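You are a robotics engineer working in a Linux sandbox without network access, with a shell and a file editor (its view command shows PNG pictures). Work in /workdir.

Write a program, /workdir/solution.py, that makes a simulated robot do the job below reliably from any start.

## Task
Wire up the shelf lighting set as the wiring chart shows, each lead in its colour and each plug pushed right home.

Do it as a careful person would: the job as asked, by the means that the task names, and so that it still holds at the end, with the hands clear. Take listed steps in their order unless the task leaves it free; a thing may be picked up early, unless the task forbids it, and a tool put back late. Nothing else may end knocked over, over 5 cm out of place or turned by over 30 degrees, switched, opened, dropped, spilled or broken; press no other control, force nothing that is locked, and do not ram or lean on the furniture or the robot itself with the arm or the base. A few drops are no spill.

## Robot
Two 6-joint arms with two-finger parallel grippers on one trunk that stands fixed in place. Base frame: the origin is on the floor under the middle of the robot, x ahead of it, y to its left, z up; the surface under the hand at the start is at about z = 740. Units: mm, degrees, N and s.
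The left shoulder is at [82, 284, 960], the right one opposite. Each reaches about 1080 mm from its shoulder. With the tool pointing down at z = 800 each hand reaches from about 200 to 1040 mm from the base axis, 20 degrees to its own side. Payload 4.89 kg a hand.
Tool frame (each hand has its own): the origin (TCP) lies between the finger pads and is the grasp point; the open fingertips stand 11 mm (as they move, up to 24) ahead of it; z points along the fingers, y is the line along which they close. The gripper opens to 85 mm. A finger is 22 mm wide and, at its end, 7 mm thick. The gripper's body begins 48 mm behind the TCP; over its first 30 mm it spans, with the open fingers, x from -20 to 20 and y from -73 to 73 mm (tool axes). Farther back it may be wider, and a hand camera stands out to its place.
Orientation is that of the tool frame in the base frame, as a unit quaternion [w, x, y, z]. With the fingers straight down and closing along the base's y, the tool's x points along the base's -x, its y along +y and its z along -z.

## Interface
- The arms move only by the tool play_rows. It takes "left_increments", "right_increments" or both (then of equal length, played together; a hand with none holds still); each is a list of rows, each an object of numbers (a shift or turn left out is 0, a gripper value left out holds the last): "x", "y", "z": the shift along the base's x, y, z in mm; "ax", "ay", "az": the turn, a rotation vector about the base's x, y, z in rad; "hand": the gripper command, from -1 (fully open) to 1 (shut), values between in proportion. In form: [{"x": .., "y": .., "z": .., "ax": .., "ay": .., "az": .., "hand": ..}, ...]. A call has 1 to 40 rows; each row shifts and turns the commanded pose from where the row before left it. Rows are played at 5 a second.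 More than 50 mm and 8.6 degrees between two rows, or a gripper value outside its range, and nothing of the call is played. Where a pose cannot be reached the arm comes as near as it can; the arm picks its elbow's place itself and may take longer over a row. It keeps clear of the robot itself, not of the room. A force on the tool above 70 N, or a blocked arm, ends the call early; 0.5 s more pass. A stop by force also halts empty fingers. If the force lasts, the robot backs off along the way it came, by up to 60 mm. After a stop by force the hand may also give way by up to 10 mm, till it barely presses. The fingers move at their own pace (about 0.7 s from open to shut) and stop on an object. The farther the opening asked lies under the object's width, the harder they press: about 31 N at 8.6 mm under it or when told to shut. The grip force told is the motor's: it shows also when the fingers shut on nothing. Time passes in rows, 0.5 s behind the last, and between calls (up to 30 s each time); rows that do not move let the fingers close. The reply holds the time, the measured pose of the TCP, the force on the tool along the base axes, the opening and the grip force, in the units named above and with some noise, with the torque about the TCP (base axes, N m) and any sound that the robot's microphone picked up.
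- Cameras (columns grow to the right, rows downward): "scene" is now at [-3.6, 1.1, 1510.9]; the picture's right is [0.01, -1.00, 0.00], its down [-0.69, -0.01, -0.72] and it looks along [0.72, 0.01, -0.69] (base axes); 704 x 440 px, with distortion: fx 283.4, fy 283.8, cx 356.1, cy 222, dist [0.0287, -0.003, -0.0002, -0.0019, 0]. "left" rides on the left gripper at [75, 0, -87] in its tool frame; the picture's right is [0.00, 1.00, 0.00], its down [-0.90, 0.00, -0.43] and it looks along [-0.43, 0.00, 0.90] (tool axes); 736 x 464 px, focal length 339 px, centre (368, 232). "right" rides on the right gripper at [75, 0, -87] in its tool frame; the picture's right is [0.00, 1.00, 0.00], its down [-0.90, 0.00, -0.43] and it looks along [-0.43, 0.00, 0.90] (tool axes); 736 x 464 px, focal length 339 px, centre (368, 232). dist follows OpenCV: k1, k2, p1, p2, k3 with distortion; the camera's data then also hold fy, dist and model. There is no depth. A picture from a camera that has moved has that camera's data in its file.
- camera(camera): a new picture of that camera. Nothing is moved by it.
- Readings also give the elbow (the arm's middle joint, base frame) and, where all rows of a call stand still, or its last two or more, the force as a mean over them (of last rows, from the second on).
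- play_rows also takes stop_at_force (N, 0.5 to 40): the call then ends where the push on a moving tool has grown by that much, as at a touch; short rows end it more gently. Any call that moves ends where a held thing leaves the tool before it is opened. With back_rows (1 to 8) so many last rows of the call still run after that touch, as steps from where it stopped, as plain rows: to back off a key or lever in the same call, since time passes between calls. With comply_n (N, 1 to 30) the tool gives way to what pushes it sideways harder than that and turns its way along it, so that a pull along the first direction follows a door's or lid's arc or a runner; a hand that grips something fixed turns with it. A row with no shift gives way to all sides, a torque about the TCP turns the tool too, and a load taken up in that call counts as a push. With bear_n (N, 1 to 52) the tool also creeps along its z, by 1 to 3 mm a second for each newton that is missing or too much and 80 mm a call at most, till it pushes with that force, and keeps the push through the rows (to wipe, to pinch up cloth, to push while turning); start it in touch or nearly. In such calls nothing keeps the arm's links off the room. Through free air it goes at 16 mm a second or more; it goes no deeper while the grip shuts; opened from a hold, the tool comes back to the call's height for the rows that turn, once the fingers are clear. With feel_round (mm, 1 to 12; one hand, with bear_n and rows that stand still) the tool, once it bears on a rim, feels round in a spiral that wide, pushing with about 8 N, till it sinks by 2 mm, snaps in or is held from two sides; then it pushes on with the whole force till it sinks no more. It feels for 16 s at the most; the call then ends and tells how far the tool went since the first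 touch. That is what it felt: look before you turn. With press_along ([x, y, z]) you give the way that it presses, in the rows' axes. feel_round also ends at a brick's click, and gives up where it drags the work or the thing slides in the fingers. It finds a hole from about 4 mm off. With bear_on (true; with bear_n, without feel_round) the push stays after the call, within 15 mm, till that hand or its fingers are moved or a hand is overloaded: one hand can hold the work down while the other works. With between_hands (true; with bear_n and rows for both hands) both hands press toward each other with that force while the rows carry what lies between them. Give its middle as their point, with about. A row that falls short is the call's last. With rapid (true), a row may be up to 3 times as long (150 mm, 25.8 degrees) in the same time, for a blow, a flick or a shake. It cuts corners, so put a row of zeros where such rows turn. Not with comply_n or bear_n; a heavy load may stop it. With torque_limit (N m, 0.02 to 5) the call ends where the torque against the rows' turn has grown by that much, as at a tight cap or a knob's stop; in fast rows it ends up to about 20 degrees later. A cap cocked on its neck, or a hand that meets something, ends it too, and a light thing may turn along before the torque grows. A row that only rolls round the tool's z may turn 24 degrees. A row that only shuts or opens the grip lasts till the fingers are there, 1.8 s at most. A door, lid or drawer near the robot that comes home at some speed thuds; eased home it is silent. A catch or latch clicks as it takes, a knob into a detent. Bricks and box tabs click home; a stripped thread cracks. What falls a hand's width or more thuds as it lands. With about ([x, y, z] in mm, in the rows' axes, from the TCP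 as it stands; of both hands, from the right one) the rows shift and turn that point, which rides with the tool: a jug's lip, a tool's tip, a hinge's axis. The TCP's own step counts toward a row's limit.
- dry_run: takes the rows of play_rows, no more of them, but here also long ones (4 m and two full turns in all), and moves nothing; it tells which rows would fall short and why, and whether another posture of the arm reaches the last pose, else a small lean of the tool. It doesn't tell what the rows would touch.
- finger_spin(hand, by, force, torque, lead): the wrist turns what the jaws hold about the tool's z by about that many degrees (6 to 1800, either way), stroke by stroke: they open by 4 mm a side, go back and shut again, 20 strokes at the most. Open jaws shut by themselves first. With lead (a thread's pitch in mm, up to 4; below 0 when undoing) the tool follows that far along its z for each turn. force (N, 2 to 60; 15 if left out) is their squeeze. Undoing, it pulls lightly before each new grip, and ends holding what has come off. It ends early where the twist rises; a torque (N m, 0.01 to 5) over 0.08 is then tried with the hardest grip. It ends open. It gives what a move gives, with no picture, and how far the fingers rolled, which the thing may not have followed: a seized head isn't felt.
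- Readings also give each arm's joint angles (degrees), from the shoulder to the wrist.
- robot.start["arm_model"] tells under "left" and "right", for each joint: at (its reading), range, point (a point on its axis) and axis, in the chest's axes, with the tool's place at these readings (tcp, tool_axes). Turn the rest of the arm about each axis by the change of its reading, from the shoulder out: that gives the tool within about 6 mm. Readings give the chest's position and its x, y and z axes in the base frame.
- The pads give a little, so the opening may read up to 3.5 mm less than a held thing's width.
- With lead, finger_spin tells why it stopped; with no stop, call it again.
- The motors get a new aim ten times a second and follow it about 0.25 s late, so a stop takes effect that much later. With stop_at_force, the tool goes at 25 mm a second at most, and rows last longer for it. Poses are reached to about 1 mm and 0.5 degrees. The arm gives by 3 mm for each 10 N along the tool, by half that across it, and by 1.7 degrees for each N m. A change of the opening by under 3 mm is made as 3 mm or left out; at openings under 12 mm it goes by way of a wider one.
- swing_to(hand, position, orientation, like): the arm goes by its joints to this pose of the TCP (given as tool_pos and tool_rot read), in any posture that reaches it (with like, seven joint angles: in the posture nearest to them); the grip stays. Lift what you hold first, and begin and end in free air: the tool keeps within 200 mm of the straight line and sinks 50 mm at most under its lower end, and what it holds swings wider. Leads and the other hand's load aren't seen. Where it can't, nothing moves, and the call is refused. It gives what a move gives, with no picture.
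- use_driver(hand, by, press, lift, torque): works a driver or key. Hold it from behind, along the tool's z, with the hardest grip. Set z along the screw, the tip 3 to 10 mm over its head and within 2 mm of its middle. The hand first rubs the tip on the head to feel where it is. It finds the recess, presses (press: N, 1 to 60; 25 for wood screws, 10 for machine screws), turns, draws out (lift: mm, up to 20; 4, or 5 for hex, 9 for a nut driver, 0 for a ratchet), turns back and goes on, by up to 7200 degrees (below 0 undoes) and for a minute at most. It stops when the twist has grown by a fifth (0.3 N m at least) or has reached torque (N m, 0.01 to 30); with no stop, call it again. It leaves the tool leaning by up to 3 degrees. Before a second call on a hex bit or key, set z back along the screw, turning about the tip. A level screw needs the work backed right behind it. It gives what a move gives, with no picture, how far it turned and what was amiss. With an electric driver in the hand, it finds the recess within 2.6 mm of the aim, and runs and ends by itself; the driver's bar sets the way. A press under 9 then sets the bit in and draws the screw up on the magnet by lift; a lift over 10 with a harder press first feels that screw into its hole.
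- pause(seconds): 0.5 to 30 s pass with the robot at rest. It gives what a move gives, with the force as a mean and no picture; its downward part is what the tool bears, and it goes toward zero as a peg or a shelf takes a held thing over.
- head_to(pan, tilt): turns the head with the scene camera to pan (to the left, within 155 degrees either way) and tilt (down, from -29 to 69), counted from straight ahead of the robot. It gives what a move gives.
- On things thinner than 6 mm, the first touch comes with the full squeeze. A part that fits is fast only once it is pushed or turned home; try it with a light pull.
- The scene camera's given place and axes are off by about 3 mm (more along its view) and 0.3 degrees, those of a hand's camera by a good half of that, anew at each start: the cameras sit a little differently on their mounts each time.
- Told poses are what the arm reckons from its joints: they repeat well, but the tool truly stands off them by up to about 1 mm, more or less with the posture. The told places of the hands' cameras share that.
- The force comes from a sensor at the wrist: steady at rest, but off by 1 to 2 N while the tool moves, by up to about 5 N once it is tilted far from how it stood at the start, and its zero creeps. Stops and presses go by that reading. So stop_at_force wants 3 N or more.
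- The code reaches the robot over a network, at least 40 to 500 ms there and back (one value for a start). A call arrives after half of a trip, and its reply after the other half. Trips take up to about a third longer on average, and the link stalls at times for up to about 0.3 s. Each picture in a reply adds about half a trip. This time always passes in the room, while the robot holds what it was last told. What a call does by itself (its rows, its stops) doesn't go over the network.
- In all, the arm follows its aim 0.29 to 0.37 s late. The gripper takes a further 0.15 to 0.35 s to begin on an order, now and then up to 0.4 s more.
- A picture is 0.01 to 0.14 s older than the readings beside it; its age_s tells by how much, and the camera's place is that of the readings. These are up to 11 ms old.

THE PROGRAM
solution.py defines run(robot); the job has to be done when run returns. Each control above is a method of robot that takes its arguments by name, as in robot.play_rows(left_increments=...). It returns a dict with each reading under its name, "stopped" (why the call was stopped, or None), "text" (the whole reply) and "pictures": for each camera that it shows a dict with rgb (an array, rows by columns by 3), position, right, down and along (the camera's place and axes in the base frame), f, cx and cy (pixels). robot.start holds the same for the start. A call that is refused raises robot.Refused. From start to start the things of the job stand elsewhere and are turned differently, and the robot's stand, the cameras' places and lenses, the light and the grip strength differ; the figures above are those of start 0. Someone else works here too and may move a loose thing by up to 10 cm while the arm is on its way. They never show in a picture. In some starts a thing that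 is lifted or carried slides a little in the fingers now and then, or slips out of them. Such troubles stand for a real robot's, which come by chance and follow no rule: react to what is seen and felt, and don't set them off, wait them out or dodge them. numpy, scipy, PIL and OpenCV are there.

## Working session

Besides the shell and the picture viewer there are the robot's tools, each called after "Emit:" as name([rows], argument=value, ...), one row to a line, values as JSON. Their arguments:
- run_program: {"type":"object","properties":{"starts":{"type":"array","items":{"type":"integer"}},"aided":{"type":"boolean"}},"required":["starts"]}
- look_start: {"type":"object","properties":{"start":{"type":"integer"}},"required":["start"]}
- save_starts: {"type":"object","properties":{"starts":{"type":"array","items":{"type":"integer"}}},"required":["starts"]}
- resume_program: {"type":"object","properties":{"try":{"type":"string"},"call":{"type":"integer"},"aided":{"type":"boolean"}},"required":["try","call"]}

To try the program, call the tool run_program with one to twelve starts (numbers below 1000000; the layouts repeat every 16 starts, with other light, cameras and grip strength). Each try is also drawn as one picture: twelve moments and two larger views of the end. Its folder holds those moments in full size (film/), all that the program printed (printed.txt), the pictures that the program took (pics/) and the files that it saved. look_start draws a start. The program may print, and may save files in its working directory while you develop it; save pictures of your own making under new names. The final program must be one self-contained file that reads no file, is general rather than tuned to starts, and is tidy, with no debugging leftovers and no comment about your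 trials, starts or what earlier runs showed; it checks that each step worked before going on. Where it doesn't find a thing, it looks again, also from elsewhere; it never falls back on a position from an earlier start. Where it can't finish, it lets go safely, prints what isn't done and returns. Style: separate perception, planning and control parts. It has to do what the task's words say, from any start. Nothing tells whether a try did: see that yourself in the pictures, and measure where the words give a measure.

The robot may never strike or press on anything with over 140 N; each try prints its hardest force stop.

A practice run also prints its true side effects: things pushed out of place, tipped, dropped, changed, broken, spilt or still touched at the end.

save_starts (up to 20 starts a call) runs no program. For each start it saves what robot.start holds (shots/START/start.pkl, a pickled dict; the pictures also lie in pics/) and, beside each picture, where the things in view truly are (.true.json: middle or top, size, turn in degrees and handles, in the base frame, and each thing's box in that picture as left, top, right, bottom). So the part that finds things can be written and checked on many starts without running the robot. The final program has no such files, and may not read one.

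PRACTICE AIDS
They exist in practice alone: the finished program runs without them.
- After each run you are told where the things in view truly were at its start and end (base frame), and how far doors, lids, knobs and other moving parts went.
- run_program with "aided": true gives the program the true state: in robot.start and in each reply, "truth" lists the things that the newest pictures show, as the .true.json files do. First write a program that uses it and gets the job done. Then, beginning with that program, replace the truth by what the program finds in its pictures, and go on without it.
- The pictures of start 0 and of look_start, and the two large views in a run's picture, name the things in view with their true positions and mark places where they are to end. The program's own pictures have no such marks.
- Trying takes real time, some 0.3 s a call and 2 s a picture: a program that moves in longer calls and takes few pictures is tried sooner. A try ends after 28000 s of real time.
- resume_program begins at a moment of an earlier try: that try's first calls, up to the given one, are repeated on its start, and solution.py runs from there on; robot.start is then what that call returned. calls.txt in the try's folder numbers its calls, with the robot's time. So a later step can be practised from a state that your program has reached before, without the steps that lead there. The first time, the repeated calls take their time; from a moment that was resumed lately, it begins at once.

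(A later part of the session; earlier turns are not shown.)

```bash
cd /workdir/dev; cat src/50_rig.py src/60_skills.py
```

```text
# ======================================================================================
# Control: the arms
# ======================================================================================

class Mishap(Exception):
    """A step that didn't work."""


def grip_command(opening):
    return max(1 - 2 * opening / FULL_OPENING, -1.0)


class Rig:
    """The robot's controls together with its newest readings."""
    ROWS_A_CALL = 40
    TURN_A_ROW = 7.5
    SAFE_Z = BENCH_Z + 100

    def __init__(self, robot):
        self.robot = robot
        self.reading = dict(robot.start)
        self.arms = {hand: Kinematics(robot.start, hand) for hand in HANDS}
        self.mounts, self.mount_axes = {}, {}
        for hand in HANDS:
            camera, rotation = robot.start["pictures"][hand], self.rotation(hand)
            self.mounts[hand] = (np.array(camera["position"]) - self.point(hand)) @ rotation
            self.mount_axes[hand] = rotation.T @ np.array([camera["right"], camera["down"], camera["along"]], float).T

    def call(self, control, **arguments):
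        try:
            reply = getattr(self.robot, control)(**arguments)
        except self.robot.Refused as refusal:
            raise Mishap(f"the robot refused a call ({refusal})") from refusal
        self.reading.update(reply)
        return reply

    def point(self, hand):
        return np.array(self.reading[f"{hand}_tool_pos"], float)

    def rotation(self, hand):
        return Rotation.from_quat(np.roll(self.reading[f"{hand}_tool_rot"], -1)).as_matrix()

    def force(self, hand):
        return np.array(self.reading[f"{hand}_force"], float)

    def opening(self, hand):
        return float(self.reading[f"{hand}_grip_width"])

    def grip_force(self, hand):
        return float(self.reading[f"{hand}_gripper_force"])

    def pose(self, hand):
        rotation = self.rotation(hand)
        heading = wrap(heading_of(rotation[:, 1]) - 90)
        tilt = math.degrees(math.atan2(rotation[:, 2] @ direction(heading), -rotation[2, 2]))
        return Pose(self.point(hand), heading, tilt)

    def view(self, hand):
        picture = self.call("camera", camera=hand)["pictures"][hand]
        return View(picture, self.point(hand), self.rotation(hand), self.opening(hand),
                    self.mounts[hand], self.mount_axes[hand])

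    def calibrate(self, hand, views):
        """Takes a camera's true place from pictures that show the open fingers, and corrects these."""
        self.mounts[hand] = true_mount(views)
        for view in views:
            view.place = view.from_tool(self.mounts[hand])

    def rows(self, hand, poses, stride):
        """Increments that lead from the measured pose straight through these poses."""
        last, point, rotation, rows = self.pose(hand), self.point(hand), self.rotation(hand), []
        for pose in poses:
            turn = math.hypot(pose.heading - last.heading, pose.tilt - last.tilt)
            count = math.ceil(max(1, np.linalg.norm(pose.point - last.point) / stride, turn / self.TURN_A_ROW))
            for share in np.arange(1, count + 1) / count:
                step = last.towards(pose, share)
                spin = Rotation.from_matrix(step.axes @ rotation.T).as_rotvec()
                spin *= min(1.0, math.radians(8.5) / max(np.linalg.norm(spin), 1e-9))
                rows.append(dict(zip(("x", "y", "z", "ax", "ay", "az"), map(float, np.r_[step.point - point, spin]))))
                point, rotation = step.point, Rotation.from_rotvec(spin).as_matrix() @ rotation
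            last = pose
        return rows

    def play(self, rows, **options):
        """Plays each hand's rows, together, till a call stops or falls short. Gives the last reply."""
        count = max(map(len, rows.values()))
        rows = {hand: own + [{}] * (count - len(own)) for hand, own in rows.items()}
        for first in range(0, count, self.ROWS_A_CALL):
            batch = {hand: own[first:first + self.ROWS_A_CALL] for hand, own in rows.items()}
            goals = {hand: self.point(hand) + [sum(row.get(axis, 0) for row in own) for axis in "xyz"]
                     for hand, own in batch.items()}
            reply = self.call("play_rows", **options, **{f"{hand}_increments": own for hand, own in batch.items()})
            if reply["stopped"] or any(np.linalg.norm(self.point(hand) - goal) > 12 for hand, goal in goals.items()):
                break
        return reply

    def move(self, hand, *poses, stride=45.0, opening=None, **options):
        rows = self.rows(hand, poses, stride)
        if opening is not None:
            rows[0]["hand"] = grip_command(opening)
        return self.play({hand: rows}, **options)

    def settle(self, hand, pose, tolerance=0.5):
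        """Takes out what a move has left over."""
        for _ in range(3):
            turn = Rotation.from_matrix(pose.axes @ self.rotation(hand).T).magnitude()
            if np.linalg.norm(pose.point - self.point(hand)) < tolerance and math.degrees(turn) < tolerance:
                return
            self.play({hand: self.rows(hand, [pose], 20.0) + [{}]})

    def grip(self, hand, opening):
        self.play({hand: [{"hand": grip_command(opening)}, {}]})

    def shut_on(self, hand, width):
        """Grips a thing, lightly at first, so that a cord under the fingertips can slip away."""
        self.grip(hand, width + 0.5)
        self.grip(hand, 0)

    def route(self, hand, pose):
        """A way to a pose that clears the boxes and all that lies on the bench."""
        here = self.pose(hand)
        if min(here.point[2], pose.point[2]) >= self.SAFE_Z:
            return [pose]
        return ([here.at_height(self.SAFE_Z)] * int(here.point[2] < self.SAFE_Z)
                + [pose.at_height(self.SAFE_Z)] * int(pose.point[2] < self.SAFE_Z) + [pose])

    def arrived(self, hand, pose):
        here = self.pose(hand)
        return np.linalg.norm(here.point - pose.point) < 8 and abs(wrap(here.heading - pose.heading)) < 5

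    def drawn_in(self, hand):
        """The hand's pose moved towards its shoulder: a way round poses that are out of reach."""
        here = self.pose(hand)
        return here.shifted(80 * direction(heading_of(self.arms[hand].points[0] - here.point)))

    def travel(self, poses, opening=None):
        """Brings empty hands to their poses and tells whether they got there."""
        for attempt in range(4):
            if attempt:
                ways = {hand: self.drawn_in(hand) for hand in poses}
                self.play({hand: self.rows(hand, [way.at_height(max(way.point[2], self.SAFE_Z))], 30.0)
                           for hand, way in ways.items()})
            rows = {hand: self.rows(hand, self.route(hand, pose), 48.0) for hand, pose in poses.items()}
            if opening is not None:
                for hand, own in rows.items():
                    own[min(len(own) - 1, int(self.point(hand)[2] < self.SAFE_Z) * 2)]["hand"] = grip_command(opening)
            self.play(rows)
            poses = {hand: pose for hand, pose in poses.items() if not self.arrived(hand, pose)}
            if not poses:
                return True
            log("SHORT", {hand: (self.point(hand), pose.point) for hand, pose in poses.items()})
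        return False

    def reach(self, hand, pose, opening):
        """Brings one empty hand to a pose, the other keeping out of its way; tells whether it got there."""
        other = other_hand(hand)
        if not self.arrived(other, parking(other)):
            self.travel({other: parking(other)})
        return self.travel({hand: pose}, opening)

    def bring(self, hand, pose, opening):
        if not self.reach(hand, pose, opening):
            raise Mishap("the arm doesn't get there")


# ======================================================================================
# Control: handling plugs and cords
# ======================================================================================

class CordCaught(Mishap):
    """A held plug can't be taken any farther."""


def shift_rows(shift, stride):
    """Rows that shift the commanded pose, whatever the tool meets."""
    count = max(1, math.ceil(np.linalg.norm(shift) / stride))
    return [dict(zip("xyz", map(float, shift / count))) for _ in range(count)]


class Skills:
    """Guarded motions that look at, pick up, carry and push home one plug."""
    CARRY_HEIGHT = 58.0
    CORD_PULL = 6.0
    STIFFNESS = 3.3                 # N for each mm that the commanded pose runs ahead of a blocked plug
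    HOME_PUSH = 24.0
    HARDEST_PUSH = 34.0
    SEARCH = ((0, 0), (0, 2.3), (0, -2.3), (2.3, 0), (-2.3, 0), (0, 4.6), (0, -4.6), (2.3, 3), (-2.3, 3))

    def __init__(self, rig, bench):
        self.rig, self.bench, self.row = rig, bench, bench.row
        self.cord_pull = self.CORD_PULL

    def dare(self, daring):
        """Sets how hard cords may be pulled before they count as caught."""
        self.cord_pull = self.CORD_PULL + 1.5 * daring

    def let_go(self, hand, opening=20.0):
        self.rig.grip(hand, max(opening, self.rig.opening(hand) + 5))
        pose = self.rig.pose(hand)
        back = pose.shifted(-25 * pose.axes[:, 2])
        self.rig.move(hand, back, back.shifted(30 * UP), stride=13)

    def let_go_among_cords(self, hand, opening):
        """Lets go and rises slowly, so that a cord that has looped round a finger slides off."""
        self.let_go(hand, opening)
        pose = self.rig.pose(hand)
        self.rig.move(hand, replace(pose, tilt=0.0).at_height(self.bench.z + 220), stride=10, opening=opening + 10)

    def inspect(self, hand, poses, guess):
        """Looks at a plug from close by. Gives it and the points that other things take up round it."""
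        looks = []
        for pose in poses:
            self.rig.bring(hand, pose, FULL_OPENING)
            looks.append(Look(self.rig.view(hand), self.bench))
        plug, quality = locate_plug(looks, guess)
        log("inspect", plug, "quality %.2f" % quality, looks=looks, plug=plug)
        if quality < 0.3:
            raise Mishap("the plug isn't where it was seen")
        return plug, things_round(looks, plug, self.bench)

    def hover(self, hand, pose, opening):
        """Stops short of a grip and looks between the fingers."""
        above = pose.shifted(-32 * pose.axes[:, 2])
        self.rig.bring(hand, above, opening)
        self.rig.settle(hand, above)
        return Look(self.rig.view(hand), self.bench)

    def pick(self, plug, grasp):
        """Grips a plug where it lies and tells how it is held."""
        rig, hand = self.rig, grasp.hand
        look = self.hover(hand, grasp.pose, grasp.opening)
        seen, quality = fit_plug([look], plug, (1.5, 2, 0.3, 2, 0.5, 1))
        log("pregrasp", (seen.centre - plug.centre) @ frame(plug.heading), "quality %.2f" % quality, looks=[look], plug=seen)
        if quality < 0.25:
            raise Mishap("the plug has been moved")
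        shift = (seen.centre - plug.centre) * [1, 1, 0]
        plug, pose = replace(plug, centre=plug.centre + shift), grasp.pose.shifted(shift)
        if rig.move(hand, pose.shifted(-18 * pose.axes[:, 2]), pose, stride=4, stop_at_force=5)["stopped"]:
            log("descent stopped", rig.point(hand) - pose.point)
            if rig.point(hand)[2] > pose.point[2] + 3.5:
                self.let_go(hand, grasp.opening)
                raise Mishap("the fingers met something beside the plug")
        rig.shut_on(hand, plug.width)
        log("gripped", rig.opening(hand), rig.reading[hand + "_gripper_force"], rig.point(hand) - pose.point)
        by_edges = plug.width > 16 and abs(rig.opening(hand) - BODY_DIAGONAL) < 0.9
        if abs(rig.opening(hand) - BODY_WIDTH) > 1.6 and not by_edges:
            self.let_go(hand, grasp.opening)
            raise Mishap("the fingers didn't shut on the plug alone")
        hold = Hold.of(plug, rig.pose(hand))
        if grasp.back_out:
            low = rig.pose(hand).shifted(3 * UP)
            self.carry(hand, low, low.shifted(-grasp.back_out * direction(plug.heading)))
        return hold

    def holds_plug(self, hand):
        return BODY_WIDTH - 2.5 < self.rig.opening(hand) < BODY_DIAGONAL + 1.2 and self.rig.grip_force(hand) > 8

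    def move_held(self, hand, poses, stride, force):
        """Moves a held plug till the force stops it, and tells whether it did. A cord that slips off
        the pads stops the move too, which then goes on."""
        for _ in range(3):
            stopped = self.rig.move(hand, *poses, stride=stride, stop_at_force=force)["stopped"]
            if "left the tool" not in str(stopped) or not self.holds_plug(hand):
                break
        return bool(stopped)

    def carry(self, hand, *poses):
        """Moves a held plug and tells whether it got there; it stops where the cord is caught."""
        rig = self.rig
        for _ in range(3):
            stopped = self.move_held(hand, poses, 20, self.cord_pull)
            log("carried", rig.point(hand), rig.force(hand), rig.opening(hand), rig.grip_force(hand), rig.reading.get("heard"), "STOP" * stopped)
            if not self.holds_plug(hand):
                self.let_go_among_cords(hand, 20.0)
                raise Mishap("the plug slipped out of the fingers")
            if stopped or rig.arrived(hand, poses[-1]):
                return not stopped
            log("SHORT carry")
            poses = (rig.drawn_in(hand), poses[-1])
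        return False

    def carry_over(self, hand, hold, centre, heading):
        """Takes a held plug to above a place, turning it where there is room."""
        here = hold.plug_at(self.rig.pose(hand))
        lifted, goal = (np.array([*point[:2], self.bench.z + self.CARRY_HEIGHT]) for point in (here.centre, centre))
        clear = lifted + min(self.row.gap(lifted) - 85, 0) * self.row.inward
        return self.carry(hand, hold.pose_for(lifted, here.heading), hold.pose_for(clear, here.heading),
                          hold.pose_for(clear + 0.4 * (goal - clear), heading), hold.pose_for(goal, heading))

    def set_down(self, hand, pose):
        """Lowers a held plug towards a pose till it touches, and lets go."""
        self.move_held(hand, [pose], 5, 4)
        self.let_go_among_cords(hand, self.rig.opening(hand) + 12)

    def put_down(self, hand, hold, place):
        """Lays a held plug on the bench at a place, or as near as its cord allows, and tells where."""
        self.carry_over(hand, hold, place.centre, place.heading)
        here = hold.plug_at(self.rig.pose(hand))
        laid = Plug(hold.colour, np.r_[here.centre[:2], self.bench.z + BODY_WIDTH / 2], here.heading)
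        self.set_down(hand, hold.pose_for(laid.centre, laid.heading))
        return laid

    def check_hold(self, view, hand, hold):
        """The hold as a picture shows it, provided that the plug still sits well in the fingers."""
        pose = self.rig.pose(hand)
        expected = replace(hold.plug_at(pose), roll=45.0 * (view.opening > 16))
        plug, sharpness = held_plug(view, expected)
        log("held", (plug.centre - expected.centre) @ frame(plug.heading), "pitch %.0f sharp %.2f" % (plug.pitch - expected.pitch, sharpness),
            looks=[Look(view, self.bench)], plug=plug, expected=expected)
        slip = np.linalg.norm(plug.centre - expected.centre)
        if sharpness < 0.45 or slip > 4 or abs(plug.pitch - expected.pitch) > 7:
            raise Mishap("the plug has slid in the fingers")
        return Hold.of(plug, pose) if slip > 1.6 else hold

    def plug_in(self, hand, hold, socket):
        """Takes a held plug to its socket, pushes it home and lets go. After a mishap the hand may
        still hold it."""
        rig, row = self.rig, self.row
        before = hold.at_socket(socket.point, row, -14)
        if not (self.carry_over(hand, hold, socket.point - 85 * row.inward, row.heading)
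                and self.carry(hand, before.at_height(rig.point(hand)[2]), before)):
            raise CordCaught("the cord is caught")
        for aside, up in self.SEARCH:
            rig.settle(hand, before)
            view = rig.view(hand)
            true_hold = self.check_hold(view, hand, hold)
            seen = socket_in_view(view, socket.point, row)
            log("socket", None if seen is None else seen - socket.point)
            aside += 0 if seen is None else (seen - socket.point) @ row.leftward
            rig.settle(hand, true_hold.at_socket(socket.point + aside * row.leftward + up * UP, row, -4))
            if self.push_home(hand, true_hold):
                self.let_go(hand)
                return
            if not self.holds_plug(hand):
                break
        self.carry(hand, rig.pose(hand).shifted(-15 * row.inward))
        raise Mishap("the plug doesn't go into its socket")

    def push(self, hand, force):
        """Runs the commanded pose ahead by as much as adds this force to the push on a blocked plug.
        Gives that step and whether a snap was heard."""
        step = max(force / self.STIFFNESS, 0.8)
        reply = self.rig.play({hand: shift_rows(step * self.row.inward, 2.5) + [{}, {}]})
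        return step, "snap" in str(reply.get("heard"))

    def push_home(self, hand, hold):
        """Pushes a plug straight ahead, each step only as far as the force allows. If it snaps home the
        hand eases off, and if not it comes back."""
        rig, inward = self.rig, self.row.inward
        rest, length = rig.force(hand), PIN_LENGTH[hold.colour]
        travel, depth, push, snapped = 0.0, 0.0, 0.0, False
        for _ in range(12):
            wanted = self.HARDEST_PUSH if depth > 1.3 and not snapped else self.HOME_PUSH
            if push > wanted - 2.5 or depth > length + (2 if snapped else 5):
                break
            step, snap = self.push(hand, wanted - push)
            travel, snapped = travel + step, snapped or snap
            depth, push = -self.row.gap(hold.plug_at(rig.pose(hand)).tip), (rest - rig.force(hand)) @ inward
            log(" push", "%.1f: depth %.1f force %.1f" % (travel, depth, push), rig.force(hand) - rest, rig.reading.get("heard") if snapped else None)
        self.ease_off(hand, max(push - 4, 0.1) / self.STIFFNESS if snapped else travel)
        return snapped

    def ease_off(self, hand, distance):
        self.rig.play({hand: shift_rows(-distance * self.row.inward, 2.5) + [{}]})

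    def socket_is_empty(self, socket):
        hand = hands_for(socket.point)[0]
        pose = Pose(socket.point - 55 * self.row.inward + 120 * UP, self.row.heading, 45)
        return (self.rig.reach(hand, pose, FULL_OPENING)
                and socket_in_view(self.rig.view(hand), socket.point, self.row) is not None)

    def press_again(self, hand, pose):
        """Grips a plug that stands in its socket and pushes it right home."""
        rig = self.rig
        above = pose.shifted(-32 * pose.axes[:, 2])
        rig.bring(hand, above, 20.0)
        rig.settle(hand, above)
        rest, push = rig.force(hand), 0.0
        if not rig.move(hand, pose, stride=4, stop_at_force=4)["stopped"]:
            rig.shut_on(hand, BODY_WIDTH)
        log("press grip", rig.opening(hand), rig.force(hand) - rest)
        start = rig.point(hand)
        for _ in range(8):
            if not self.holds_plug(hand) or push > self.HOME_PUSH or (rig.point(hand) - start) @ self.row.inward > 10:
                break
            self.push(hand, self.HOME_PUSH + 2.5 - push)
            push = (rest - rig.force(hand)) @ self.row.inward
            log(" press", "moved %.1f force %.1f" % ((rig.point(hand) - start) @ self.row.inward, push), rig.force(hand) - rest, rig.reading.get("heard"))
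        self.ease_off(hand, max(push - 4, 0.1) / self.STIFFNESS)
        self.let_go(hand)
        if push < self.HOME_PUSH - 5:
            raise Mishap("the fingers got no hold of it")

    def rake(self, hand, plug, pose):
        """Draws a plug away from the boxes under the fingertips."""
        rig = self.rig
        rig.bring(hand, pose.shifted(60 * UP), 8.0)
        if not rig.move(hand, pose.shifted(10 * UP), stride=10, stop_at_force=6)["stopped"]:
            rig.settle(hand, pose.shifted(10 * UP))
            rig.move(hand, pose.shifted(-7 * UP), stride=1.5, stop_at_force=4)
        log("rake", pose.tilt, rig.point(hand) - pose.point)
        on_top = rig.point(hand)[2] < pose.point[2] + 6
        stroke = 14.0 if pose.tilt >= 0 else max(60 - self.row.gap(plug.centre), 14.0)
        rows = [{"z": -2.6}, {}] + shift_rows(-stroke * self.row.inward, 2.0) if on_top else []
        rig.play({hand: rows + shift_rows(32 * UP, 8.0)})
        if not on_top:
            raise Mishap("the fingers met something over the plug")

    def tow(self, colour, tow):
        """Pulls a plug into the open by its cord."""
        rig, hand = self.rig, tow.hand
        look = self.hover(hand, tow.pose, TOW_OPENING)
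        offset = cord_offset(look, colour, tow.place, tow.pose.heading)
        log("cord", tow.place, tow.pose.heading, tow.pose.tilt, tow.last.point, "offset", offset, looks=[look], plug=Plug(colour, tow.place, tow.pose.heading))
        if offset is None:
            raise Mishap("the cord doesn't lie free where it was seen")
        pose = tow.pose.shifted(offset * direction(tow.pose.heading + 90))
        rig.move(hand, pose.shifted(-28 * pose.axes[:, 2]), pose.shifted(4 * UP), stride=5, stop_at_force=5)
        rig.move(hand, pose.shifted(-3 * UP), stride=1.5, stop_at_force=3)
        rig.play({hand: [{"z": 0.8}, {"hand": 1.0}, {}]})
        log("cord grip", rig.opening(hand), rig.force(hand))
        if not 1.0 < rig.opening(hand) < 5.5:
            self.let_go(hand, TOW_OPENING)
            raise Mishap("the fingers didn't shut on the cord alone")
        way = (rig.pose(hand).shifted(12 * UP), pose.towards(tow.last, 0.25).shifted(30 * UP),
               pose.towards(tow.last, 0.8).shifted(30 * UP), tow.last.shifted(9 * UP))
        reply = rig.move(hand, *way, stride=3.5, stop_at_force=self.cord_pull - 1.5)
        log("towed", rig.point(hand), rig.opening(hand), reply.get("heard"), reply["stopped"])
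        self.let_go_among_cords(hand, TOW_OPENING)
        if reply["stopped"]:
            raise Mishap("the cord was caught or slipped")
```

```bash
cd /workdir/dev; cat src/70_job.py; cat checker.py | tail -80; cat release.py
```

```text
# ======================================================================================
# The job
# ======================================================================================

class Job:
    """Finds the set, then surveys the bench and takes the most promising step till all is wired."""
    MOST_STEPS = 80
    MOST_IDLE_SURVEYS = 4
    MOST_DOUBTFUL_SURVEYS = 9
    CREPT_OUT = 3.5

    def __init__(self, robot):
        self.rig = Rig(robot)
        self.bench = self.map = self.skills = self.pairs = None
        self.daring = 0
        self.doubtful = 0           # for how many surveys on end leads may have been mixed up
        self.seated = []
        self.leads = []
        self.wired = []             # the leads that are finished
        self.laid_out = []          # places where plugs in doubt were laid
        self.guessed = []           # sockets that took a plug which may belong to another lead
        self.tried = []             # (way, place of the plug) of the steps taken
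        self.shunned = []           # places where cords were gripped
        self.counts = []            # how many plugs were seated before each step
        self.crept = []             # plugs that were seen to stand off their sockets

    def find_sockets(self):
        rig = self.rig
        for shift in ((0, 0, 0), (0, 60, 0), (-25, -60, 10), (-50, 110, 20), (-50, -110, 20)):
            views = {hand: [] for hand in HANDS}
            for poses in socket_search_poses(shift):
                rig.travel(poses, FULL_OPENING)
                for hand in HANDS:
                    views[hand].append(rig.view(hand))
            for hand in HANDS:
                rig.calibrate(hand, views[hand])
            row = find_row(views["left"] + views["right"], BENCH_Z)
            if row is not None and name_sockets(row):
                return row
            log("NO ROW", row and [(s.colour, s.on_controller, s.name) for s in row.sockets])
        raise Mishap("the set's sockets weren't all found")

    def find_chart(self, row):
        for pose in chart_poses(row):
            hand = hands_for(pose.point)[0]
            self.rig.reach(hand, pose, FULL_OPENING)
            chart = read_chart(self.rig.view(hand))
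            if chart is not None:
                return chart
            log("NO CHART")
        raise Mishap("the wiring chart couldn't be read")

    def survey(self, aside=0.0):
        """Maps the bench, checks what is plugged in and finds the leads that aren't finished."""
        views = []
        for poses in survey_poses(self.bench.row, aside):
            self.rig.travel(poses, FULL_OPENING)
            views += [self.rig.view(hand) for hand in HANDS]
        if self.bench.extent is None:
            self.bench.extent = BenchMap([Look(view, self.bench) for view in views], self.bench).bench_extent()
        self.map = BenchMap([Look(view, self.bench) for view in views], self.bench)
        self.check_seated()
        known, self.leads = self.leads + self.wired, []
        self.wired = [lead for lead in known if all(end in self.seated for end in lead.both_ends())]
        earlier = [lead for lead in known if lead not in self.wired]
        for colour in COLOURS:
            pairs = [pair for pair in self.unfinished() if pair[0].colour == colour]
            started = [plug for plug in self.seated if any(plug.socket in pair for pair in pairs)]
            if pairs:
                self.leads += find_leads(self.map, colour, len(pairs), started, self.seated, earlier)
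        self.doubtful = self.doubtful + 1 if any(suspects_for(lead, self.leads) for lead in self.leads) else 0
        log("survey", [(lead.colour[0], len(lead.ends), round(min(lead.sureness, 99))) for lead in self.leads], bench_map=self.map, leads=self.leads, job=self)

    def check_seated(self):
        """Strikes off the plugs that have come out, and presses in those that are on their way out."""
        standoffs = np.nan_to_num([self.map.standoff(plug) for plug in self.seated])
        usual = np.median(np.r_[standoffs, 1.0, 1.0])
        log("standoffs" if len(self.seated) == 14 else "", standoffs)
        for plug, standoff in zip(list(self.seated), standoffs):
            if self.map.shows_seated(plug) and standoff < usual + self.CREPT_OUT or self.crept.count(plug) >= 3:
                continue
            log("UNSEATED?", plug.socket.name, standoff)
            if self.skills.socket_is_empty(plug.socket):
                print(f"The plug in {plug.socket.name} has come out.")
                self.seated.remove(plug)
            else:
                self.crept.append(plug)
                self.press_again(plug)

    def press_again(self, plug):
        """Pushes a seated plug right home, and tells whether that went smoothly."""
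        plan = pressing_plan(self.rig.arms, plug)
        try:
            if plan is None:
                raise Mishap("it is out of reach")
            self.skills.press_again(*plan)
        except Mishap as mishap:
            print(f"Couldn't press the plug in {plug.socket.name} again: {mishap}.")
            log("MISHAP press", plug.socket.name, mishap)
            return False
        return True

    def unfinished(self):
        taken = {plug.socket for plug in self.seated}
        return [pair for pair in self.pairs if not set(pair) <= taken]

    def plug_in(self, task):
        """Picks a plug up and plugs it in. Where no hand can do both, it is laid nearer to its socket, and
        where it may belong to another lead, it is laid out."""
        arms, skills, bench = self.rig.arms, self.skills, self.bench
        if np.isinf(task.plug.doubt) or bench.margin(task.plug.centre) < 3:
            return False
        ways = (way for socket in (task.socket, None) for way in servings(arms, task.plug, socket, bench))
        serving = next(ways, None)
        close_up = serving and close_up_plan(arms, serving[0], task.plug, bench)
        if close_up is None:
            return False
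        log("STEP plug", task.plug, task.socket.name)
        plug, things = skills.inspect(*close_up, task.plug)
        pick = pick_plan(arms, self.map, task, plug, things, self.seated, self.daring)
        if pick is None:
            raise Mishap("there is no room for the fingers")
        log("grasp", pick.grasp.hand, "tilt %.0f" % pick.grasp.pose.tilt, pick.grasp, pick.direct, pick.via)
        hand, hold = pick.grasp.hand, skills.pick(plug, pick.grasp)
        near = task.socket.point - 130 * bench.row.inward
        try:
            if pick.via is not None:
                skills.carry_over(hand, hold, pick.via.centre, pick.via.heading)
            if pick.direct:
                skills.plug_in(hand, hold, task.socket)
                self.seated.append(seated_plug(task.socket, bench.row))
                task.lead.note_move(task.plug, self.seated[-1])
                if task.far_end.socket is not None and suspects_for(task.lead, self.leads):
                    self.guessed.append(task.socket)
        except CordCaught:
            near = plug.centre
            raise
        finally:
            if skills.holds_plug(hand):
                place = resting_place(arms, hand, self.map, task, near) or plug
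                log("put down", place)
                laid = skills.put_down(hand, hold, place)
                task.lead.note_move(task.plug, laid)
                if task.suspects:
                    self.laid_out.append(laid.centre)
        return True

    def rake(self, task):
        if np.isinf(task.plug.doubt) or not hemmed_in(self.rig.arms, task.plug, self.bench):
            return False
        plan = rake_plan(self.rig.arms, task.plug, self.seated, self.bench)
        if plan is not None:
            log("STEP rake", task.plug)
            self.skills.rake(plan[0], task.plug, plan[1])
        return plan is not None

    def tow(self, task):
        plan = tow_plan(self.rig.arms, self.map, task, self.seated, self.shunned[-4:], self.daring)
        if plan is not None:
            log("STEP tow", task.plug)
            self.shunned.append(plan.place)
            self.skills.tow(task.lead.colour, plan)
        return plan is not None

    def take_step(self, idle):
        """Does the most promising thing, preferring what hasn't been tried where a plug now lies, and
        daring more the longer no plug has gone in. Tells whether there was anything to do."""
        self.counts.append(len(self.seated))
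        stalled = len(self.counts) - 1 - int(np.argmax(self.counts))
        guessing = self.doubtful > self.MOST_DOUBTFUL_SURVEYS or idle > 2
        steps = []
        for task in open_tasks(self.map, self.leads, self.pairs, self.seated, guessing):
            tries = [name for name, place in self.tried if np.linalg.norm(place - task.plug.centre) < 5]
            layings = [place for place in self.laid_out if np.linalg.norm(place - task.plug.centre) < 60]
            rank = task.rank + 250 * len(layings) * bool(task.suspects)
            for way, effort in ((self.plug_in, 0), (self.rake, 10), (self.tow, 160)):
                steps.append((rank + effort + 330 * tries.count(way.__name__), way, task, len(tries)))
        for _, way, task, tries in sorted(steps, key=lambda step: step[0]):
            self.daring = min(idle + max(tries // 2, stalled // 3), 3)
            self.skills.dare(self.daring)
            try:
                if not way(task):
                    continue
            except Mishap as mishap:
                print(f"Trying anew with the {task.plug.colour} plug for {task.socket.name}: {mishap}.")
                log("MISHAP", mishap)
            self.tried.append((way.__name__, task.plug.centre))
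            return True
        return False

    def wire(self):
        """Takes steps till every plug is in, and tells whether it came to that."""
        idle = 0
        while len(self.tried) < self.MOST_STEPS and idle <= self.MOST_IDLE_SURVEYS:
            self.survey(30.0 * idle * (-1) ** idle)
            if not self.unfinished():
                return True
            idle = 0 if self.take_step(idle) else idle + 1
        return False

    def press_all_home(self):
        """Pushes every plug once more, since a tug on its cord draws a plug out too little to be seen.
        Where the fingers have met a cord on the way, the other plugs are gone over again."""
        plugs = sorted(self.seated, key=lambda plug: plug.centre[1])
        smooth = [plug for plug in plugs if self.press_again(plug)]
        if len(smooth) < len(plugs):
            for plug in [plug for plug in plugs if plug not in smooth] + smooth:
                self.press_again(plug)

    def work(self):
        while True:
            complete = self.wire()
            self.press_all_home()
            self.survey()
            if not (complete and self.unfinished()):
                return

    def clear_hands(self):
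        for hand in HANDS:
            if self.skills is not None and self.skills.holds_plug(hand):
                self.skills.set_down(hand, self.rig.pose(hand).at_height(BENCH_Z + TIP_SHUT))
        self.rig.travel({hand: parking(hand) for hand in HANDS})

    def report(self):
        if self.pairs is None:
            print("Not done: nothing is wired.")
            return
        for inner, outer in self.pairs:
            state = "Perhaps mixed up" if inner in self.guessed or outer in self.guessed else "Done"
            state = "Not done" if (inner, outer) in self.unfinished() else state
            print(f"{state}: {inner.colour} lead from {inner.name} to {outer.name}.")

    def run(self):
        try:
            row = self.find_sockets()
            self.bench = Bench(BENCH_Z, row)
            self.skills = Skills(self.rig, self.bench)
            self.pairs = wiring(row, self.find_chart(row))
            self.work()
        except Exception as trouble:
            log("CRASH", __import__("traceback").format_exc()[-250:])
            print(f"Giving up: {trouble}.")
        self.clear_hands()
        self.report()


def run(robot):
    Job(robot).run()
"""development only: looks at the finished wiring so that the truth lists the white leads"""
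import numpy as np
def run(robot):
    seen={};plugs={}
    def note(r):
        T=r.get('truth') or []
        for i,t in enumerate(T):
            if t['name'].endswith('plug'): plugs[round(t['centre'][1]/6)]=t
            if [u['name'] for u in T[i:i+3]]==['white lead','white plug','white plug']:
                seen[round(t['centre'][0]),round(t['centre'][1])]=sorted((round(T[i+1]['centre'][1]),round(T[i+2]['centre'][1])),reverse=True)
        return len(T)
    n=[note(robot.camera(camera=c)) for c in ('left','right','scene')]
    for pan in (-40,-50,-56,-62,-68,-74,-80,-88):
        robot.head_to(pan=pan,tilt=30);n.append(note(robot.camera(camera='scene')))
    pairs=sorted({tuple(p) for p in seen.values()},reverse=True)
    print(n,'pairs',pairs,'spans',[a-b for a,b in pairs])
    print('x',[(t['name'][0],round(t['centre'][0],1)) for _,t in sorted(plugs.items(),reverse=True)])
import ast,glob,sys
src=''.join(open(f).read() for f in sorted(glob.glob('/workdir/dev/src/*.py')))
drop=set()
for n in ast.walk(ast.parse(src)):
    if isinstance(n,ast.Expr) and isinstance(n.value,ast.Call) and getattr(n.value.func,'id','')=='log':
        drop|=set(range(n.lineno,n.end_lineno+1))
out=''.join(l for i,l in enumerate(src.splitlines(True),1) if i not in drop)
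compile(out,'solution.py','exec')
open(sys.argv[1] if len(sys.argv)>1 else '/workdir/solution.py','w').write(out)
print(len(out.splitlines()),'lines')
```

```bash
cd /workdir/dev; python release.py; cp /workdir/solution.py rel_v3.py; python release.py /tmp/rel.py; python unused.py; awk 'length>120' /tmp/rel.py; diff rel_v2.py rel_v3.py; grep -n "log(\|open(\|truth" /workdir/solution.py; ls /workdir; ls /workdir/* | head -5
```

```text
2227 lines
2227 lines
undefined set()
1353a1354,1359
> def hemmed_in(arms, plug, bench):
>     """Whether a plug lies so near the boxes that the fingers have little or no room beside it."""
>     gap = bench.row.gap(plug.centre)
>     return gap < 52 or gap < 85 and not any(servings(arms, plug, None, bench))
> 
> 
1959c1965
<         stroke = 14.0 if pose.tilt >= 0 else 60 - self.row.gap(plug.centre)
---
>         stroke = 14.0 if pose.tilt >= 0 else max(60 - self.row.gap(plug.centre), 14.0)
2126c2132
<         if np.isinf(task.plug.doubt) or self.bench.row.gap(task.plug.centre) > 52:
---
>         if np.isinf(task.plug.doubt) or not hemmed_in(self.rig.arms, task.plug, self.bench):
290:    logs = cv2.GaussianBlur(np.log(picture + 12), (0, 0), 0.6 / step)
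352:    red, blue = math.log(ring[0] / ring[1]), math.log(ring[2] / ring[1])
444:    logs = np.log(cv2.GaussianBlur(picture.astype(np.float32), (0, 0), 0.8) + 8)
530:        red, blue = np.log(relative[..., 0] / relative[..., 1]), np.log(relative[..., 2] / relative[..., 1])
722:    logs = np.log(cv2.GaussianBlur(view.rgb.astype(np.float32), (0, 0), 0.7) + 10)
743:    red, green, blue = np.moveaxis(np.log(cv2.GaussianBlur(rgb.astype(np.float32), (0, 0), 1.0) + 6), -1, 0)
810:    on_cost, pin_cost = -np.log(0.04 + 0.96 * present), -np.log(0.15 + 0.85 * np.maximum(metal, 0.5 * anything))
811:    off_cost = -np.log(1 - 0.8 * own * told)
1006:    return -np.log(np.clip(own / 0.8 + 0.6 * hidden, 0.1, 1)).astype(np.float32)
dev
pics
runs
shots
solution.py
start0
v
/workdir/solution.py

/workdir/dev:
__pycache__
base.py
```

Emit:
run_program(starts=[304,305,306,307,308,309,310,315])

```text
start 304: the program ran to its end; ended at 1290 s after 783 calls; force stops 0; side effects: none; picture: runs/032_start304/film.png
truly, at the start (base frame, mm): red lead middle [655.0, 199.0, 743.0]; red plug middle [654.0, 460.0, 746.0], turned 0.0 degrees; red plug middle [657.0, -63.0, 746.0], turned -180.0 degrees; yellow lead middle [864.0, 39.0, 743.0]; yellow plug middle [853.0, 301.0, 746.0], turned 2.0 degrees; yellow plug middle [882.0, -223.0, 746.0], turned -176.0 degrees; blue lead middle [757.0, 51.0, 743.0]; blue plug middle [770.0, 314.0, 746.0], turned -3.0 degrees; blue plug middle [746.0, -212.0, 746.0], turned 177.0 degrees; white lead middle [631.0, 55.0, 743.0]; white plug middle [638.0, 317.0, 746.0], turned -2.0 degrees; white plug middle [623.0, -206.0, 746.0], turned 178.0 degrees; white lead middle [696.0, 18.0, 743.0]; white plug middle [711.0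, 279.0, 746.0], turned -4.0 degrees; white plug middle [679.0, -242.0, 746.0], turned 176.0 degrees; white lead middle [803.0, -123.0, 744.0]
truly, at the end (base frame, mm): red lead middle [758.0, 294.0, 750.0]; red plug middle [881.0, 425.0, 764.0], turned -90.0 degrees; red plug middle [881.0, 155.0, 764.0], turned -90.0 degrees; yellow lead middle [755.0, 242.0, 749.0]; yellow plug middle [883.0, 335.0, 764.0], turned -90.0 degrees; yellow plug middle [883.0, 120.0, 764.0], turned -90.0 degrees; blue lead middle [751.0, 178.0, 748.0]; blue plug middle [883.0, 245.0, 764.0], turned -90.0 degrees; blue plug middle [883.0, 85.0, 764.0], turned -90.0 degrees; white lead middle [776.0, -98.0, 751.0]; white plug middle [881.0, 50.0, 764.0], turned -90.0 degrees; white plug middle [881.0, -278.0, 764.0], turned -90.0 degrees; white lead middle [758.0, -17.0, 748.0]; white plug middle [881.0, 15.0, 764.0], turned -90.0 degrees; white plug middle [881.0, -130.0, 764.0], turned -90.0 degrees; white lead middle [780.0, -174.0, 748.0]
Done: white lead from channel 1 to LIGHT C.
Done: white lead from channel 2 to LIGHT A.
Done: white lead from channel 3 to LIGHT D.
Done: white lead from channel 4 to LIGHT B.
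Done: red lead from POWER to DRIVER.
Done: yellow lead from SENSE to SENSOR.
Done: blue lead from DIM to DIMMER.

start 305: the program ran to its end; ended at 1389 s after 795 calls; force stops 1, the hardest at 70 N; side effects: none; picture: runs/032_start305/film.png
truly, at the start (base frame, mm): red lead middle [636.0, 61.0, 743.0]; red plug middle [645.0, 322.0, 746.0], turned -2.0 degrees; red plug middle [626.0, -200.0, 746.0], turned 178.0 degrees; yellow lead middle [751.0, 142.0, 743.0]; yellow plug middle [776.0, 402.0, 746.0], turned -7.0 degrees; yellow plug middle [738.0, -114.0, 746.0], turned -169.0 degrees; blue lead middle [823.0, 150.0, 743.0]; blue plug middle [863.0, 410.0, 746.0], turned -9.0 degrees; blue plug middle [784.0, -111.0, 746.0], turned 171.0 degrees; white lead middle [757.0, -9.0, 744.0]; white plug middle [752.0, 252.0, 748.0], turned 3.0 degrees; white plug middle [751.0, -270.0, 746.0], turned -180.0 degrees; white lead middle [711.0, -46.0, 743.0]; white plug middle [703.0, 215.0, 746.0], turned 2.0 degrees; white plug middle [718.0, -307.0, 746.0], turned -178.0 degrees; white lead middle [774.0, -114.0, 743.0]
truly, at the end (base frame, mm): red lead middle [758.0, 244.0, 751.0]; red plug middle [881.0, 375.0, 764.0], turned -90.0 degrees; red plug middle [881.0, 105.0, 764.0], turned -90.0 degrees; yellow lead middle [755.0, 195.0, 749.0]; yellow plug middle [883.0, 285.0, 764.0], turned -90.0 degrees; yellow plug middle [883.0, 70.0, 764.0], turned -90.0 degrees; blue lead middle [750.0, 117.0, 750.0]; blue plug middle [883.0, 195.0, 764.0], turned -90.0 degrees; blue plug middle [883.0, 35.0, 764.0], turned -90.0 degrees; white lead middle [779.0, -145.0, 750.0]; white plug middle [881.0, 0.0, 764.0], turned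 -90.0 degrees; white plug middle [881.0, -328.0, 764.0], turned -90.0 degrees; white lead middle [747.0, -96.0, 750.0]; white plug middle [881.0, -35.0, 764.0], turned -90.0 degrees; white plug middle [881.0, -180.0, 764.0], turned -90.0 degrees; white lead middle [779.0, -141.0, 752.0]
Trying anew with the white plug for LIGHT C: the fingers didn't shut on the plug alone.
Done: white lead from channel 1 to LIGHT C.
Done: white lead from channel 2 to LIGHT A.
Done: white lead from channel 3 to LIGHT D.
Done: white lead from channel 4 to LIGHT B.
Done: red lead from POWER to DRIVER.
Done: yellow lead from SENSE to SENSOR.
Done: blue lead from DIM to DIMMER.

start 306: the program ran to its end; ended at 1666 s after 935 calls; force stops 0; side effects: none; picture: runs/032_start306/film.png
truly, at the start (base frame, mm): red lead middle [681.0, -34.0, 744.0]; red plug middle [717.0, 217.0, 746.0], turned -3.0 degrees; red plug middle [664.0, -290.0, 746.0], turned 168.0 degrees; yellow lead middle [856.0, -38.0, 743.0]; yellow plug middle [843.0, 223.0, 746.0], turned 2.0 degrees; yellow plug middle [869.0, -299.0, 746.0], turned -176.0 degrees; blue lead middle [856.0, 82.0, 743.0]; blue plug middle [862.0, 344.0, 746.0], turned 0.0 degrees; blue plug middle [849.0, -179.0, 748.0], turned -174.0 degrees; white lead middle [652.0, -140.0, 743.0]; white plug middle [657.0, 121.0, 746.0], turned -1.0 degrees; white plug middle [647.0, -401.0, 746.0], turned 179.0 degrees; white lead middle [683.0, -117.0, 743.0]; white plug middle [696.0, 138.0, 747.0], turned -19.0 degrees; white plug middle [694.0, -371.0, 746.0], turned 166.0 degrees; white lead middle [791.0, -218.0, 743.0]
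truly, at the end (base frame, mm): red lead middle [759.0, 178.0, 750.0]; red plug middle [881.0, 325.0, 764.0], turned -90.0 degrees; red plug middle [881.0, 55.0, 764.0], turned -90.0 degrees; yellow lead middle [760.0, 154.0, 749.0]; yellow plug middle [883.0, 235.0, 764.0], turned -90.0 degrees; yellow plug middle [883.0, 20.0, 764.0], turned -90.0 degrees; blue lead middle [783.0, 133.0, 756.0]; blue plug middle [883.0, 145.0, 764.0], turned -90.0 degrees; blue plug middle [883.0, -15.0, 764.0], turned -16.0 degrees; white lead middle [769.0, -214.0, 752.0]; white plug middle [881.0, -50.0, 764.0], turned -90.0 degrees; white plug middle [881.0, -378.0, 764.0], turned -90.0 degrees; white lead middle [796.0, -184.0, 748.0]; white plug middle [881.0, -85.0, 764.0], turned -90.0 degrees; white plug middle [881.0, -230.0, 764.0], turned -90.0 degrees; white lead middle [748.0, -222.0, 749.0]
Trying anew with the white plug for channel 2: the plug has slid in the fingers.
Trying anew with the yellow plug for SENSOR: the plug slipped out of the fingers.
Trying anew with the yellow plug for SENSOR: the cord is caught.
Trying anew with the yellow plug for SENSE: there is no room for the fingers.
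Trying anew with the yellow plug for SENSE: the cord was caught or slipped.
Trying anew with the red plug for DRIVER: there is no room for the fingers.
Done: white lead from channel 1 to LIGHT C.
Done: white lead from channel 2 to LIGHT A.
Done: white lead from channel 3 to LIGHT D.
Done: white lead from channel 4 to LIGHT B.
Done: red lead from POWER to DRIVER.
Done: yellow lead from SENSE to SENSOR.
Done: blue lead from DIM to DIMMER.

start 307: the program ran to its end; ended at 1590 s after 930 calls; force stops 0; side effects: none; picture: runs/032_start307/film.png
truly, at the start (base frame, mm): red lead middle [678.0, 207.0, 743.0]; red plug middle [693.0, 466.0, 746.0], turned -3.0 degrees; red plug middle [670.0, -53.0, 746.0], turned 178.0 degrees; yellow lead middle [682.0, 120.0, 744.0]; yellow plug middle [685.0, 382.0, 749.0], turned -4.0 degrees; yellow plug middle [678.0, -143.0, 748.0], turned 179.0 degrees; blue lead middle [821.0, 208.0, 743.0]; blue plug middle [762.0, 464.0, 746.0], turned 12.0 degrees; blue plug middle [880.0, -46.0, 746.0], turned 179.0 degrees; white lead middle [650.0, 43.0, 743.0]; white plug middle [643.0, 304.0, 746.0], turned 2.0 degrees; white plug middle [656.0, -218.0, 746.0], turned -178.0 degrees; white lead middle [693.0, -28.0, 743.0]; white plug middle [711.0, 232.0, 746.0], turned -6.0 degrees; white plug middle [685.0, -289.0, 746.0], turned -178.0 degrees; white lead middle [795.0, 96.0, 743.0]
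truly, at the end (base frame, mm): red lead middle [764.0, 272.0, 752.0]; red plug middle [881.0, 425.0, 764.0], turned 90.0 degrees; red plug middle [881.0, 155.0, 764.0], turned 90.0 degrees; yellow lead middle [753.0, 239.0, 750.0]; yellow plug middle [883.0, 335.0, 764.0], turned -90.0 degrees; yellow plug middle [883.0, 120.0, 764.0], turned -90.0 degrees; blue lead middle [767.0, 209.0, 751.0]; blue plug middle [883.0, 245.0, 764.0], turned -90.0 degrees; blue plug middle [883.0, 85.0, 764.0], turned -38.0 degrees; white lead middle [760.0, -14.0, 751.0]; white plug middle [881.0, 15.0, 764.0], turned -90.0 degrees; white plug middle [881.0, -130.0, 764.0], turned -90.0 degrees; white lead middle [771.0, -182.0, 750.0]; white plug middle [881.0, -352.0, 764.0], turned -90.0 degrees; white lead middle [776.0, -98.0, 753.0]; white plug middle [881.0, 50.0, 764.0], turned -90.0 degrees
Trying anew with the white plug for channel 4: there is no room for the fingers.
Trying anew with the white plug for LIGHT C: the plug has slid in the fingers.
Trying anew with the yellow plug for SENSE: there is no room for the fingers.
Trying anew with the yellow plug for SENSE: there is no room for the fingers.
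Done: white lead from channel 1 to LIGHT C.
Done: white lead from channel 2 to LIGHT A.
Done: white lead from channel 3 to LIGHT D.
Done: white lead from channel 4 to LIGHT B.
Done: red lead from POWER to DRIVER.
Done: yellow lead from SENSE to SENSOR.
Done: blue lead from DIM to DIMMER.

start 308: the program ran to its end; ended at 1727 s after 806 calls; force stops 0; side effects: none; picture: runs/032_start308/film.png
truly, at the start (base frame, mm): red lead middle [686.0, 151.0, 743.0]; red plug middle [696.0, 412.0, 746.0], turned -3.0 degrees; red plug middle [677.0, -111.0, 746.0], turned 177.0 degrees; yellow lead middle [797.0, 127.0, 743.0]; yellow plug middle [845.0, 384.0, 746.0], turned 1.0 degrees; yellow plug middle [738.0, -128.0, 746.0], turned 175.0 degrees; blue lead middle [833.0, 142.0, 743.0]; blue plug middle [794.0, 402.0, 746.0], turned 9.0 degrees; blue plug middle [878.0, -117.0, 746.0], turned -176.0 degrees; white lead middle [642.0, -73.0, 743.0]; white plug middle [654.0, 188.0, 746.0], turned -3.0 degrees; white plug middle [630.0, -334.0, 746.0], turned 177.0 degrees; white lead middle [740.0, 16.0, 745.0]; white plug middle [703.0, 273.0, 746.0], turned 12.0 degrees; white plug middle [813.0, -230.0, 748.0], turned -148.0 degrees; white lead middle [822.0, -91.0, 743.0]
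truly, at the end (base frame, mm): red lead middle [759.0, 293.0, 750.0]; red plug middle [881.0, 425.0, 764.0], turned -90.0 degrees; red plug middle [881.0, 155.0, 764.0], turned -90.0 degrees; yellow lead middle [769.0, 267.0, 750.0]; yellow plug middle [883.0, 335.0, 764.0], turned -90.0 degrees; yellow plug middle [883.0, 120.0, 764.0], turned -90.0 degrees; blue lead middle [774.0, 223.0, 758.0]; blue plug middle [884.0, 245.0, 764.0], turned -90.0 degrees; blue plug middle [883.0, 85.0, 764.0], turned 90.0 degrees; white lead middle [772.0, -107.0, 750.0]; white plug middle [881.0, 50.0, 764.0], turned -90.0 degrees; white plug middle [881.0, -278.0, 764.0], turned -90.0 degrees; white lead middle [776.0, -174.0, 749.0]; white plug middle [881.0, -20.0, 764.0], turned -90.0 degrees; white plug middle [881.0, -352.0, 764.0], turned -90.0 degrees; white lead middle [753.0, -161.0, 748.0]
Trying anew with the white plug for channel 4: there is no room for the fingers.
Done: white lead from channel 1 to LIGHT C.
Done: white lead from channel 2 to LIGHT A.
Done: white lead from channel 3 to LIGHT D.
Done: white lead from channel 4 to LIGHT B.
Done: red lead from POWER to DRIVER.
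Done: yellow lead from SENSE to SENSOR.
Done: blue lead from DIM to DIMMER.

start 309: the program ran to its end; ended at 1518 s after 869 calls; force stops 0; side effects: none; picture: runs/032_start309/film.png
truly, at the start (base frame, mm): red lead middle [685.0, -21.0, 743.0]; red plug middle [705.0, 237.0, 746.0], turned -1.0 degrees; red plug middle [678.0, -280.0, 748.0], turned -172.0 degrees; yellow lead middle [757.0, 97.0, 743.0]; yellow plug middle [787.0, 358.0, 746.0], turned -8.0 degrees; yellow plug middle [733.0, -165.0, 749.0], turned 174.0 degrees; blue lead middle [823.0, 30.0, 745.0]; blue plug middle [858.0, 288.0, 746.0], turned 179.0 degrees; blue plug middle [807.0, -224.0, 746.0], turned 19.0 degrees; white lead middle [682.0, -3.0, 743.0]; white plug middle [643.0, 251.0, 746.0], turned -2.0 degrees; white plug middle [740.0, -257.0, 746.0], turned -169.0 degrees; white lead middle [709.0, -192.0, 744.0]; white plug middle [716.0, 58.0, 747.0], turned 22.0 degrees; white plug middle [680.0, -448.0, 746.0], turned 176.0 degrees; white lead middle [817.0, -36.0, 743.0]
truly, at the end (base frame, mm): red lead middle [758.0, 191.0, 750.0]; red plug middle [881.0, 325.0, 764.0], turned -90.0 degrees; red plug middle [881.0, 55.0, 763.0], turned -90.0 degrees; yellow lead middle [760.0, 152.0, 749.0]; yellow plug middle [883.0, 235.0, 764.0], turned -90.0 degrees; yellow plug middle [883.0, 20.0, 764.0], turned -90.0 degrees; blue lead middle [771.0, 114.0, 756.0]; blue plug middle [883.0, 145.0, 764.0], turned 90.0 degrees; blue plug middle [884.0, -15.0, 764.0], turned -96.0 degrees; white lead middle [776.0, -172.0, 750.0]; white plug middle [881.0, -155.0, 764.0], turned -90.0 degrees; white plug middle [881.0, -304.0, 764.0],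 turned -90.0 degrees; white lead middle [765.0, -128.0, 749.0]; white plug middle [881.0, -85.0, 764.0], turned -90.0 degrees; white plug middle [881.0, -230.0, 764.0], turned -90.0 degrees; white lead middle [820.0, -163.0, 760.0]
Trying anew with the blue plug for DIM: the fingers met something beside the plug.
Trying anew with the blue plug for DIM: the fingers met something beside the plug.
Trying anew with the blue plug for DIM: the cord was caught or slipped.
Trying anew with the blue plug for DIM: the cord was caught or slipped.
Done: white lead from channel 1 to LIGHT C.
Done: white lead from channel 2 to LIGHT A.
Done: white lead from channel 3 to LIGHT D.
Done: white lead from channel 4 to LIGHT B.
Done: red lead from POWER to DRIVER.
Done: yellow lead from SENSE to SENSOR.
Done: blue lead from DIM to DIMMER.

start 310: the program ran to its end; ended at 1232 s after 775 calls; force stops 0; side effects: none; picture: runs/032_start310/film.png
truly, at the start (base frame, mm): red lead middle [682.0, 58.0, 743.0]; red plug middle [691.0, 319.0, 746.0], turned -2.0 degrees; red plug middle [672.0, -203.0, 746.0], turned 178.0 degrees; yellow lead middle [772.0, 97.0, 743.0]; yellow plug middle [809.0, 358.0, 746.0], turned -12.0 degrees; yellow plug middle [739.0, -165.0, 746.0], turned 173.0 degrees; blue lead middle [792.0, -29.0, 743.0]; blue plug middle [799.0, 234.0, 746.0], turned 3.0 degrees; blue plug middle [784.0, -292.0, 746.0], turned 178.0 degrees; white lead middle [651.0, -108.0, 743.0]; white plug middle [655.0, 153.0, 746.0], turned -1.0 degrees; white plug middle [647.0, -369.0, 746.0], turned 179.0 degrees; white lead middle [716.0, -105.0, 743.0]; white plug middle [715.0, 156.0, 746.0], turned 0.0 degrees; white plug middle [716.0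, -366.0, 746.0], turned -180.0 degrees; white lead middle [768.0, -165.0, 743.0]
truly, at the end (base frame, mm): red lead middle [758.0, 192.0, 750.0]; red plug middle [881.0, 325.0, 764.0], turned -90.0 degrees; red plug middle [881.0, 56.0, 764.0], turned -91.0 degrees; yellow lead middle [762.0, 154.0, 749.0]; yellow plug middle [883.0, 235.0, 764.0], turned -90.0 degrees; yellow plug middle [883.0, 20.0, 764.0], turned -90.0 degrees; blue lead middle [765.0, 101.0, 751.0]; blue plug middle [883.0, 145.0, 764.0], turned -90.0 degrees; blue plug middle [884.0, -15.0, 764.0], turned -90.0 degrees; white lead middle [769.0, -217.0, 751.0]; white plug middle [881.0, -50.0, 764.0], turned -90.0 degrees; white plug middle [881.0, -378.0, 764.0], turned -90.0 degrees; white lead middle [773.0, -105.0, 750.0]; white plug middle [881.0, -85.0, 764.0], turned -90.0 degrees; white lead middle [787.0, -187.0, 750.0]; white plug middle [881.0, -155.0, 764.0], turned -90.0 degrees
Done: white lead from channel 1 to LIGHT C.
Done: white lead from channel 2 to LIGHT A.
Done: white lead from channel 3 to LIGHT D.
Done: white lead from channel 4 to LIGHT B.
Done: red lead from POWER to DRIVER.
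Done: yellow lead from SENSE to SENSOR.
Done: blue lead from DIM to DIMMER.

start 315: the program ran to its end; ended at 1670 s after 816 calls; force stops 0; side effects: none; picture: runs/032_start315/film.png
truly, at the start (base frame, mm): red lead middle [665.0, 126.0, 743.0]; red plug middle [667.0, 387.0, 746.0], turned 0.0 degrees; red plug middle [664.0, -135.0, 746.0], turned 180.0 degrees; yellow lead middle [847.0, 61.0, 743.0]; yellow plug middle [845.0, 325.0, 746.0], turned 1.0 degrees; yellow plug middle [849.0, -202.0, 746.0], turned 180.0 degrees; blue lead middle [752.0, 143.0, 743.0]; blue plug middle [729.0, 405.0, 746.0], turned 9.0 degrees; blue plug middle [791.0, -115.0, 746.0], turned -174.0 degrees; white lead middle [706.0, 36.0, 743.0]; white plug middle [653.0, 291.0, 747.0], turned 12.0 degrees; white plug middle [746.0, -220.0, 746.0], turned -174.0 degrees; white lead middle [706.0, -93.0, 744.0]; white plug middle [699.0, 166.0, 746.0], turned 7.0 degrees; white plug middle [712.0, -352.0, 746.0], turned -173.0 degrees; white lead middle [768.0, -88.0, 743.0]
truly, at the end (base frame, mm): red lead middle [758.0, 293.0, 751.0]; red plug middle [881.0, 425.0, 764.0], turned -90.0 degrees; red plug middle [881.0, 155.0, 764.0], turned -90.0 degrees; yellow lead middle [760.0, 254.0, 748.0]; yellow plug middle [883.0, 335.0, 764.0], turned -90.0 degrees; yellow plug middle [883.0, 120.0, 764.0], turned -90.0 degrees; blue lead middle [756.0, 196.0, 751.0]; blue plug middle [883.0, 245.0, 764.0], turned -90.0 degrees; blue plug middle [883.0, 85.0, 764.0], turned -30.0 degrees; white lead middle [793.0, -82.0, 749.0]; white plug middle [881.0, 50.0, 764.0], turned -90.0 degrees; white plug middle [881.0, -278.0, 764.0], turned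 -90.0 degrees; white lead middle [794.0, -132.0, 753.0]; white plug middle [881.0, 15.0, 764.0], turned -90.0 degrees; white plug middle [881.0, -130.0, 764.0], turned -90.0 degrees; white lead middle [799.0, -106.0, 752.0]
Done: white lead from channel 1 to LIGHT C.
Done: white lead from channel 2 to LIGHT A.
Done: white lead from channel 3 to LIGHT D.
Done: white lead from channel 4 to LIGHT B.
Done: red lead from POWER to DRIVER.
Done: yellow lead from SENSE to SENSOR.
Done: blue lead from DIM to DIMMER.
```

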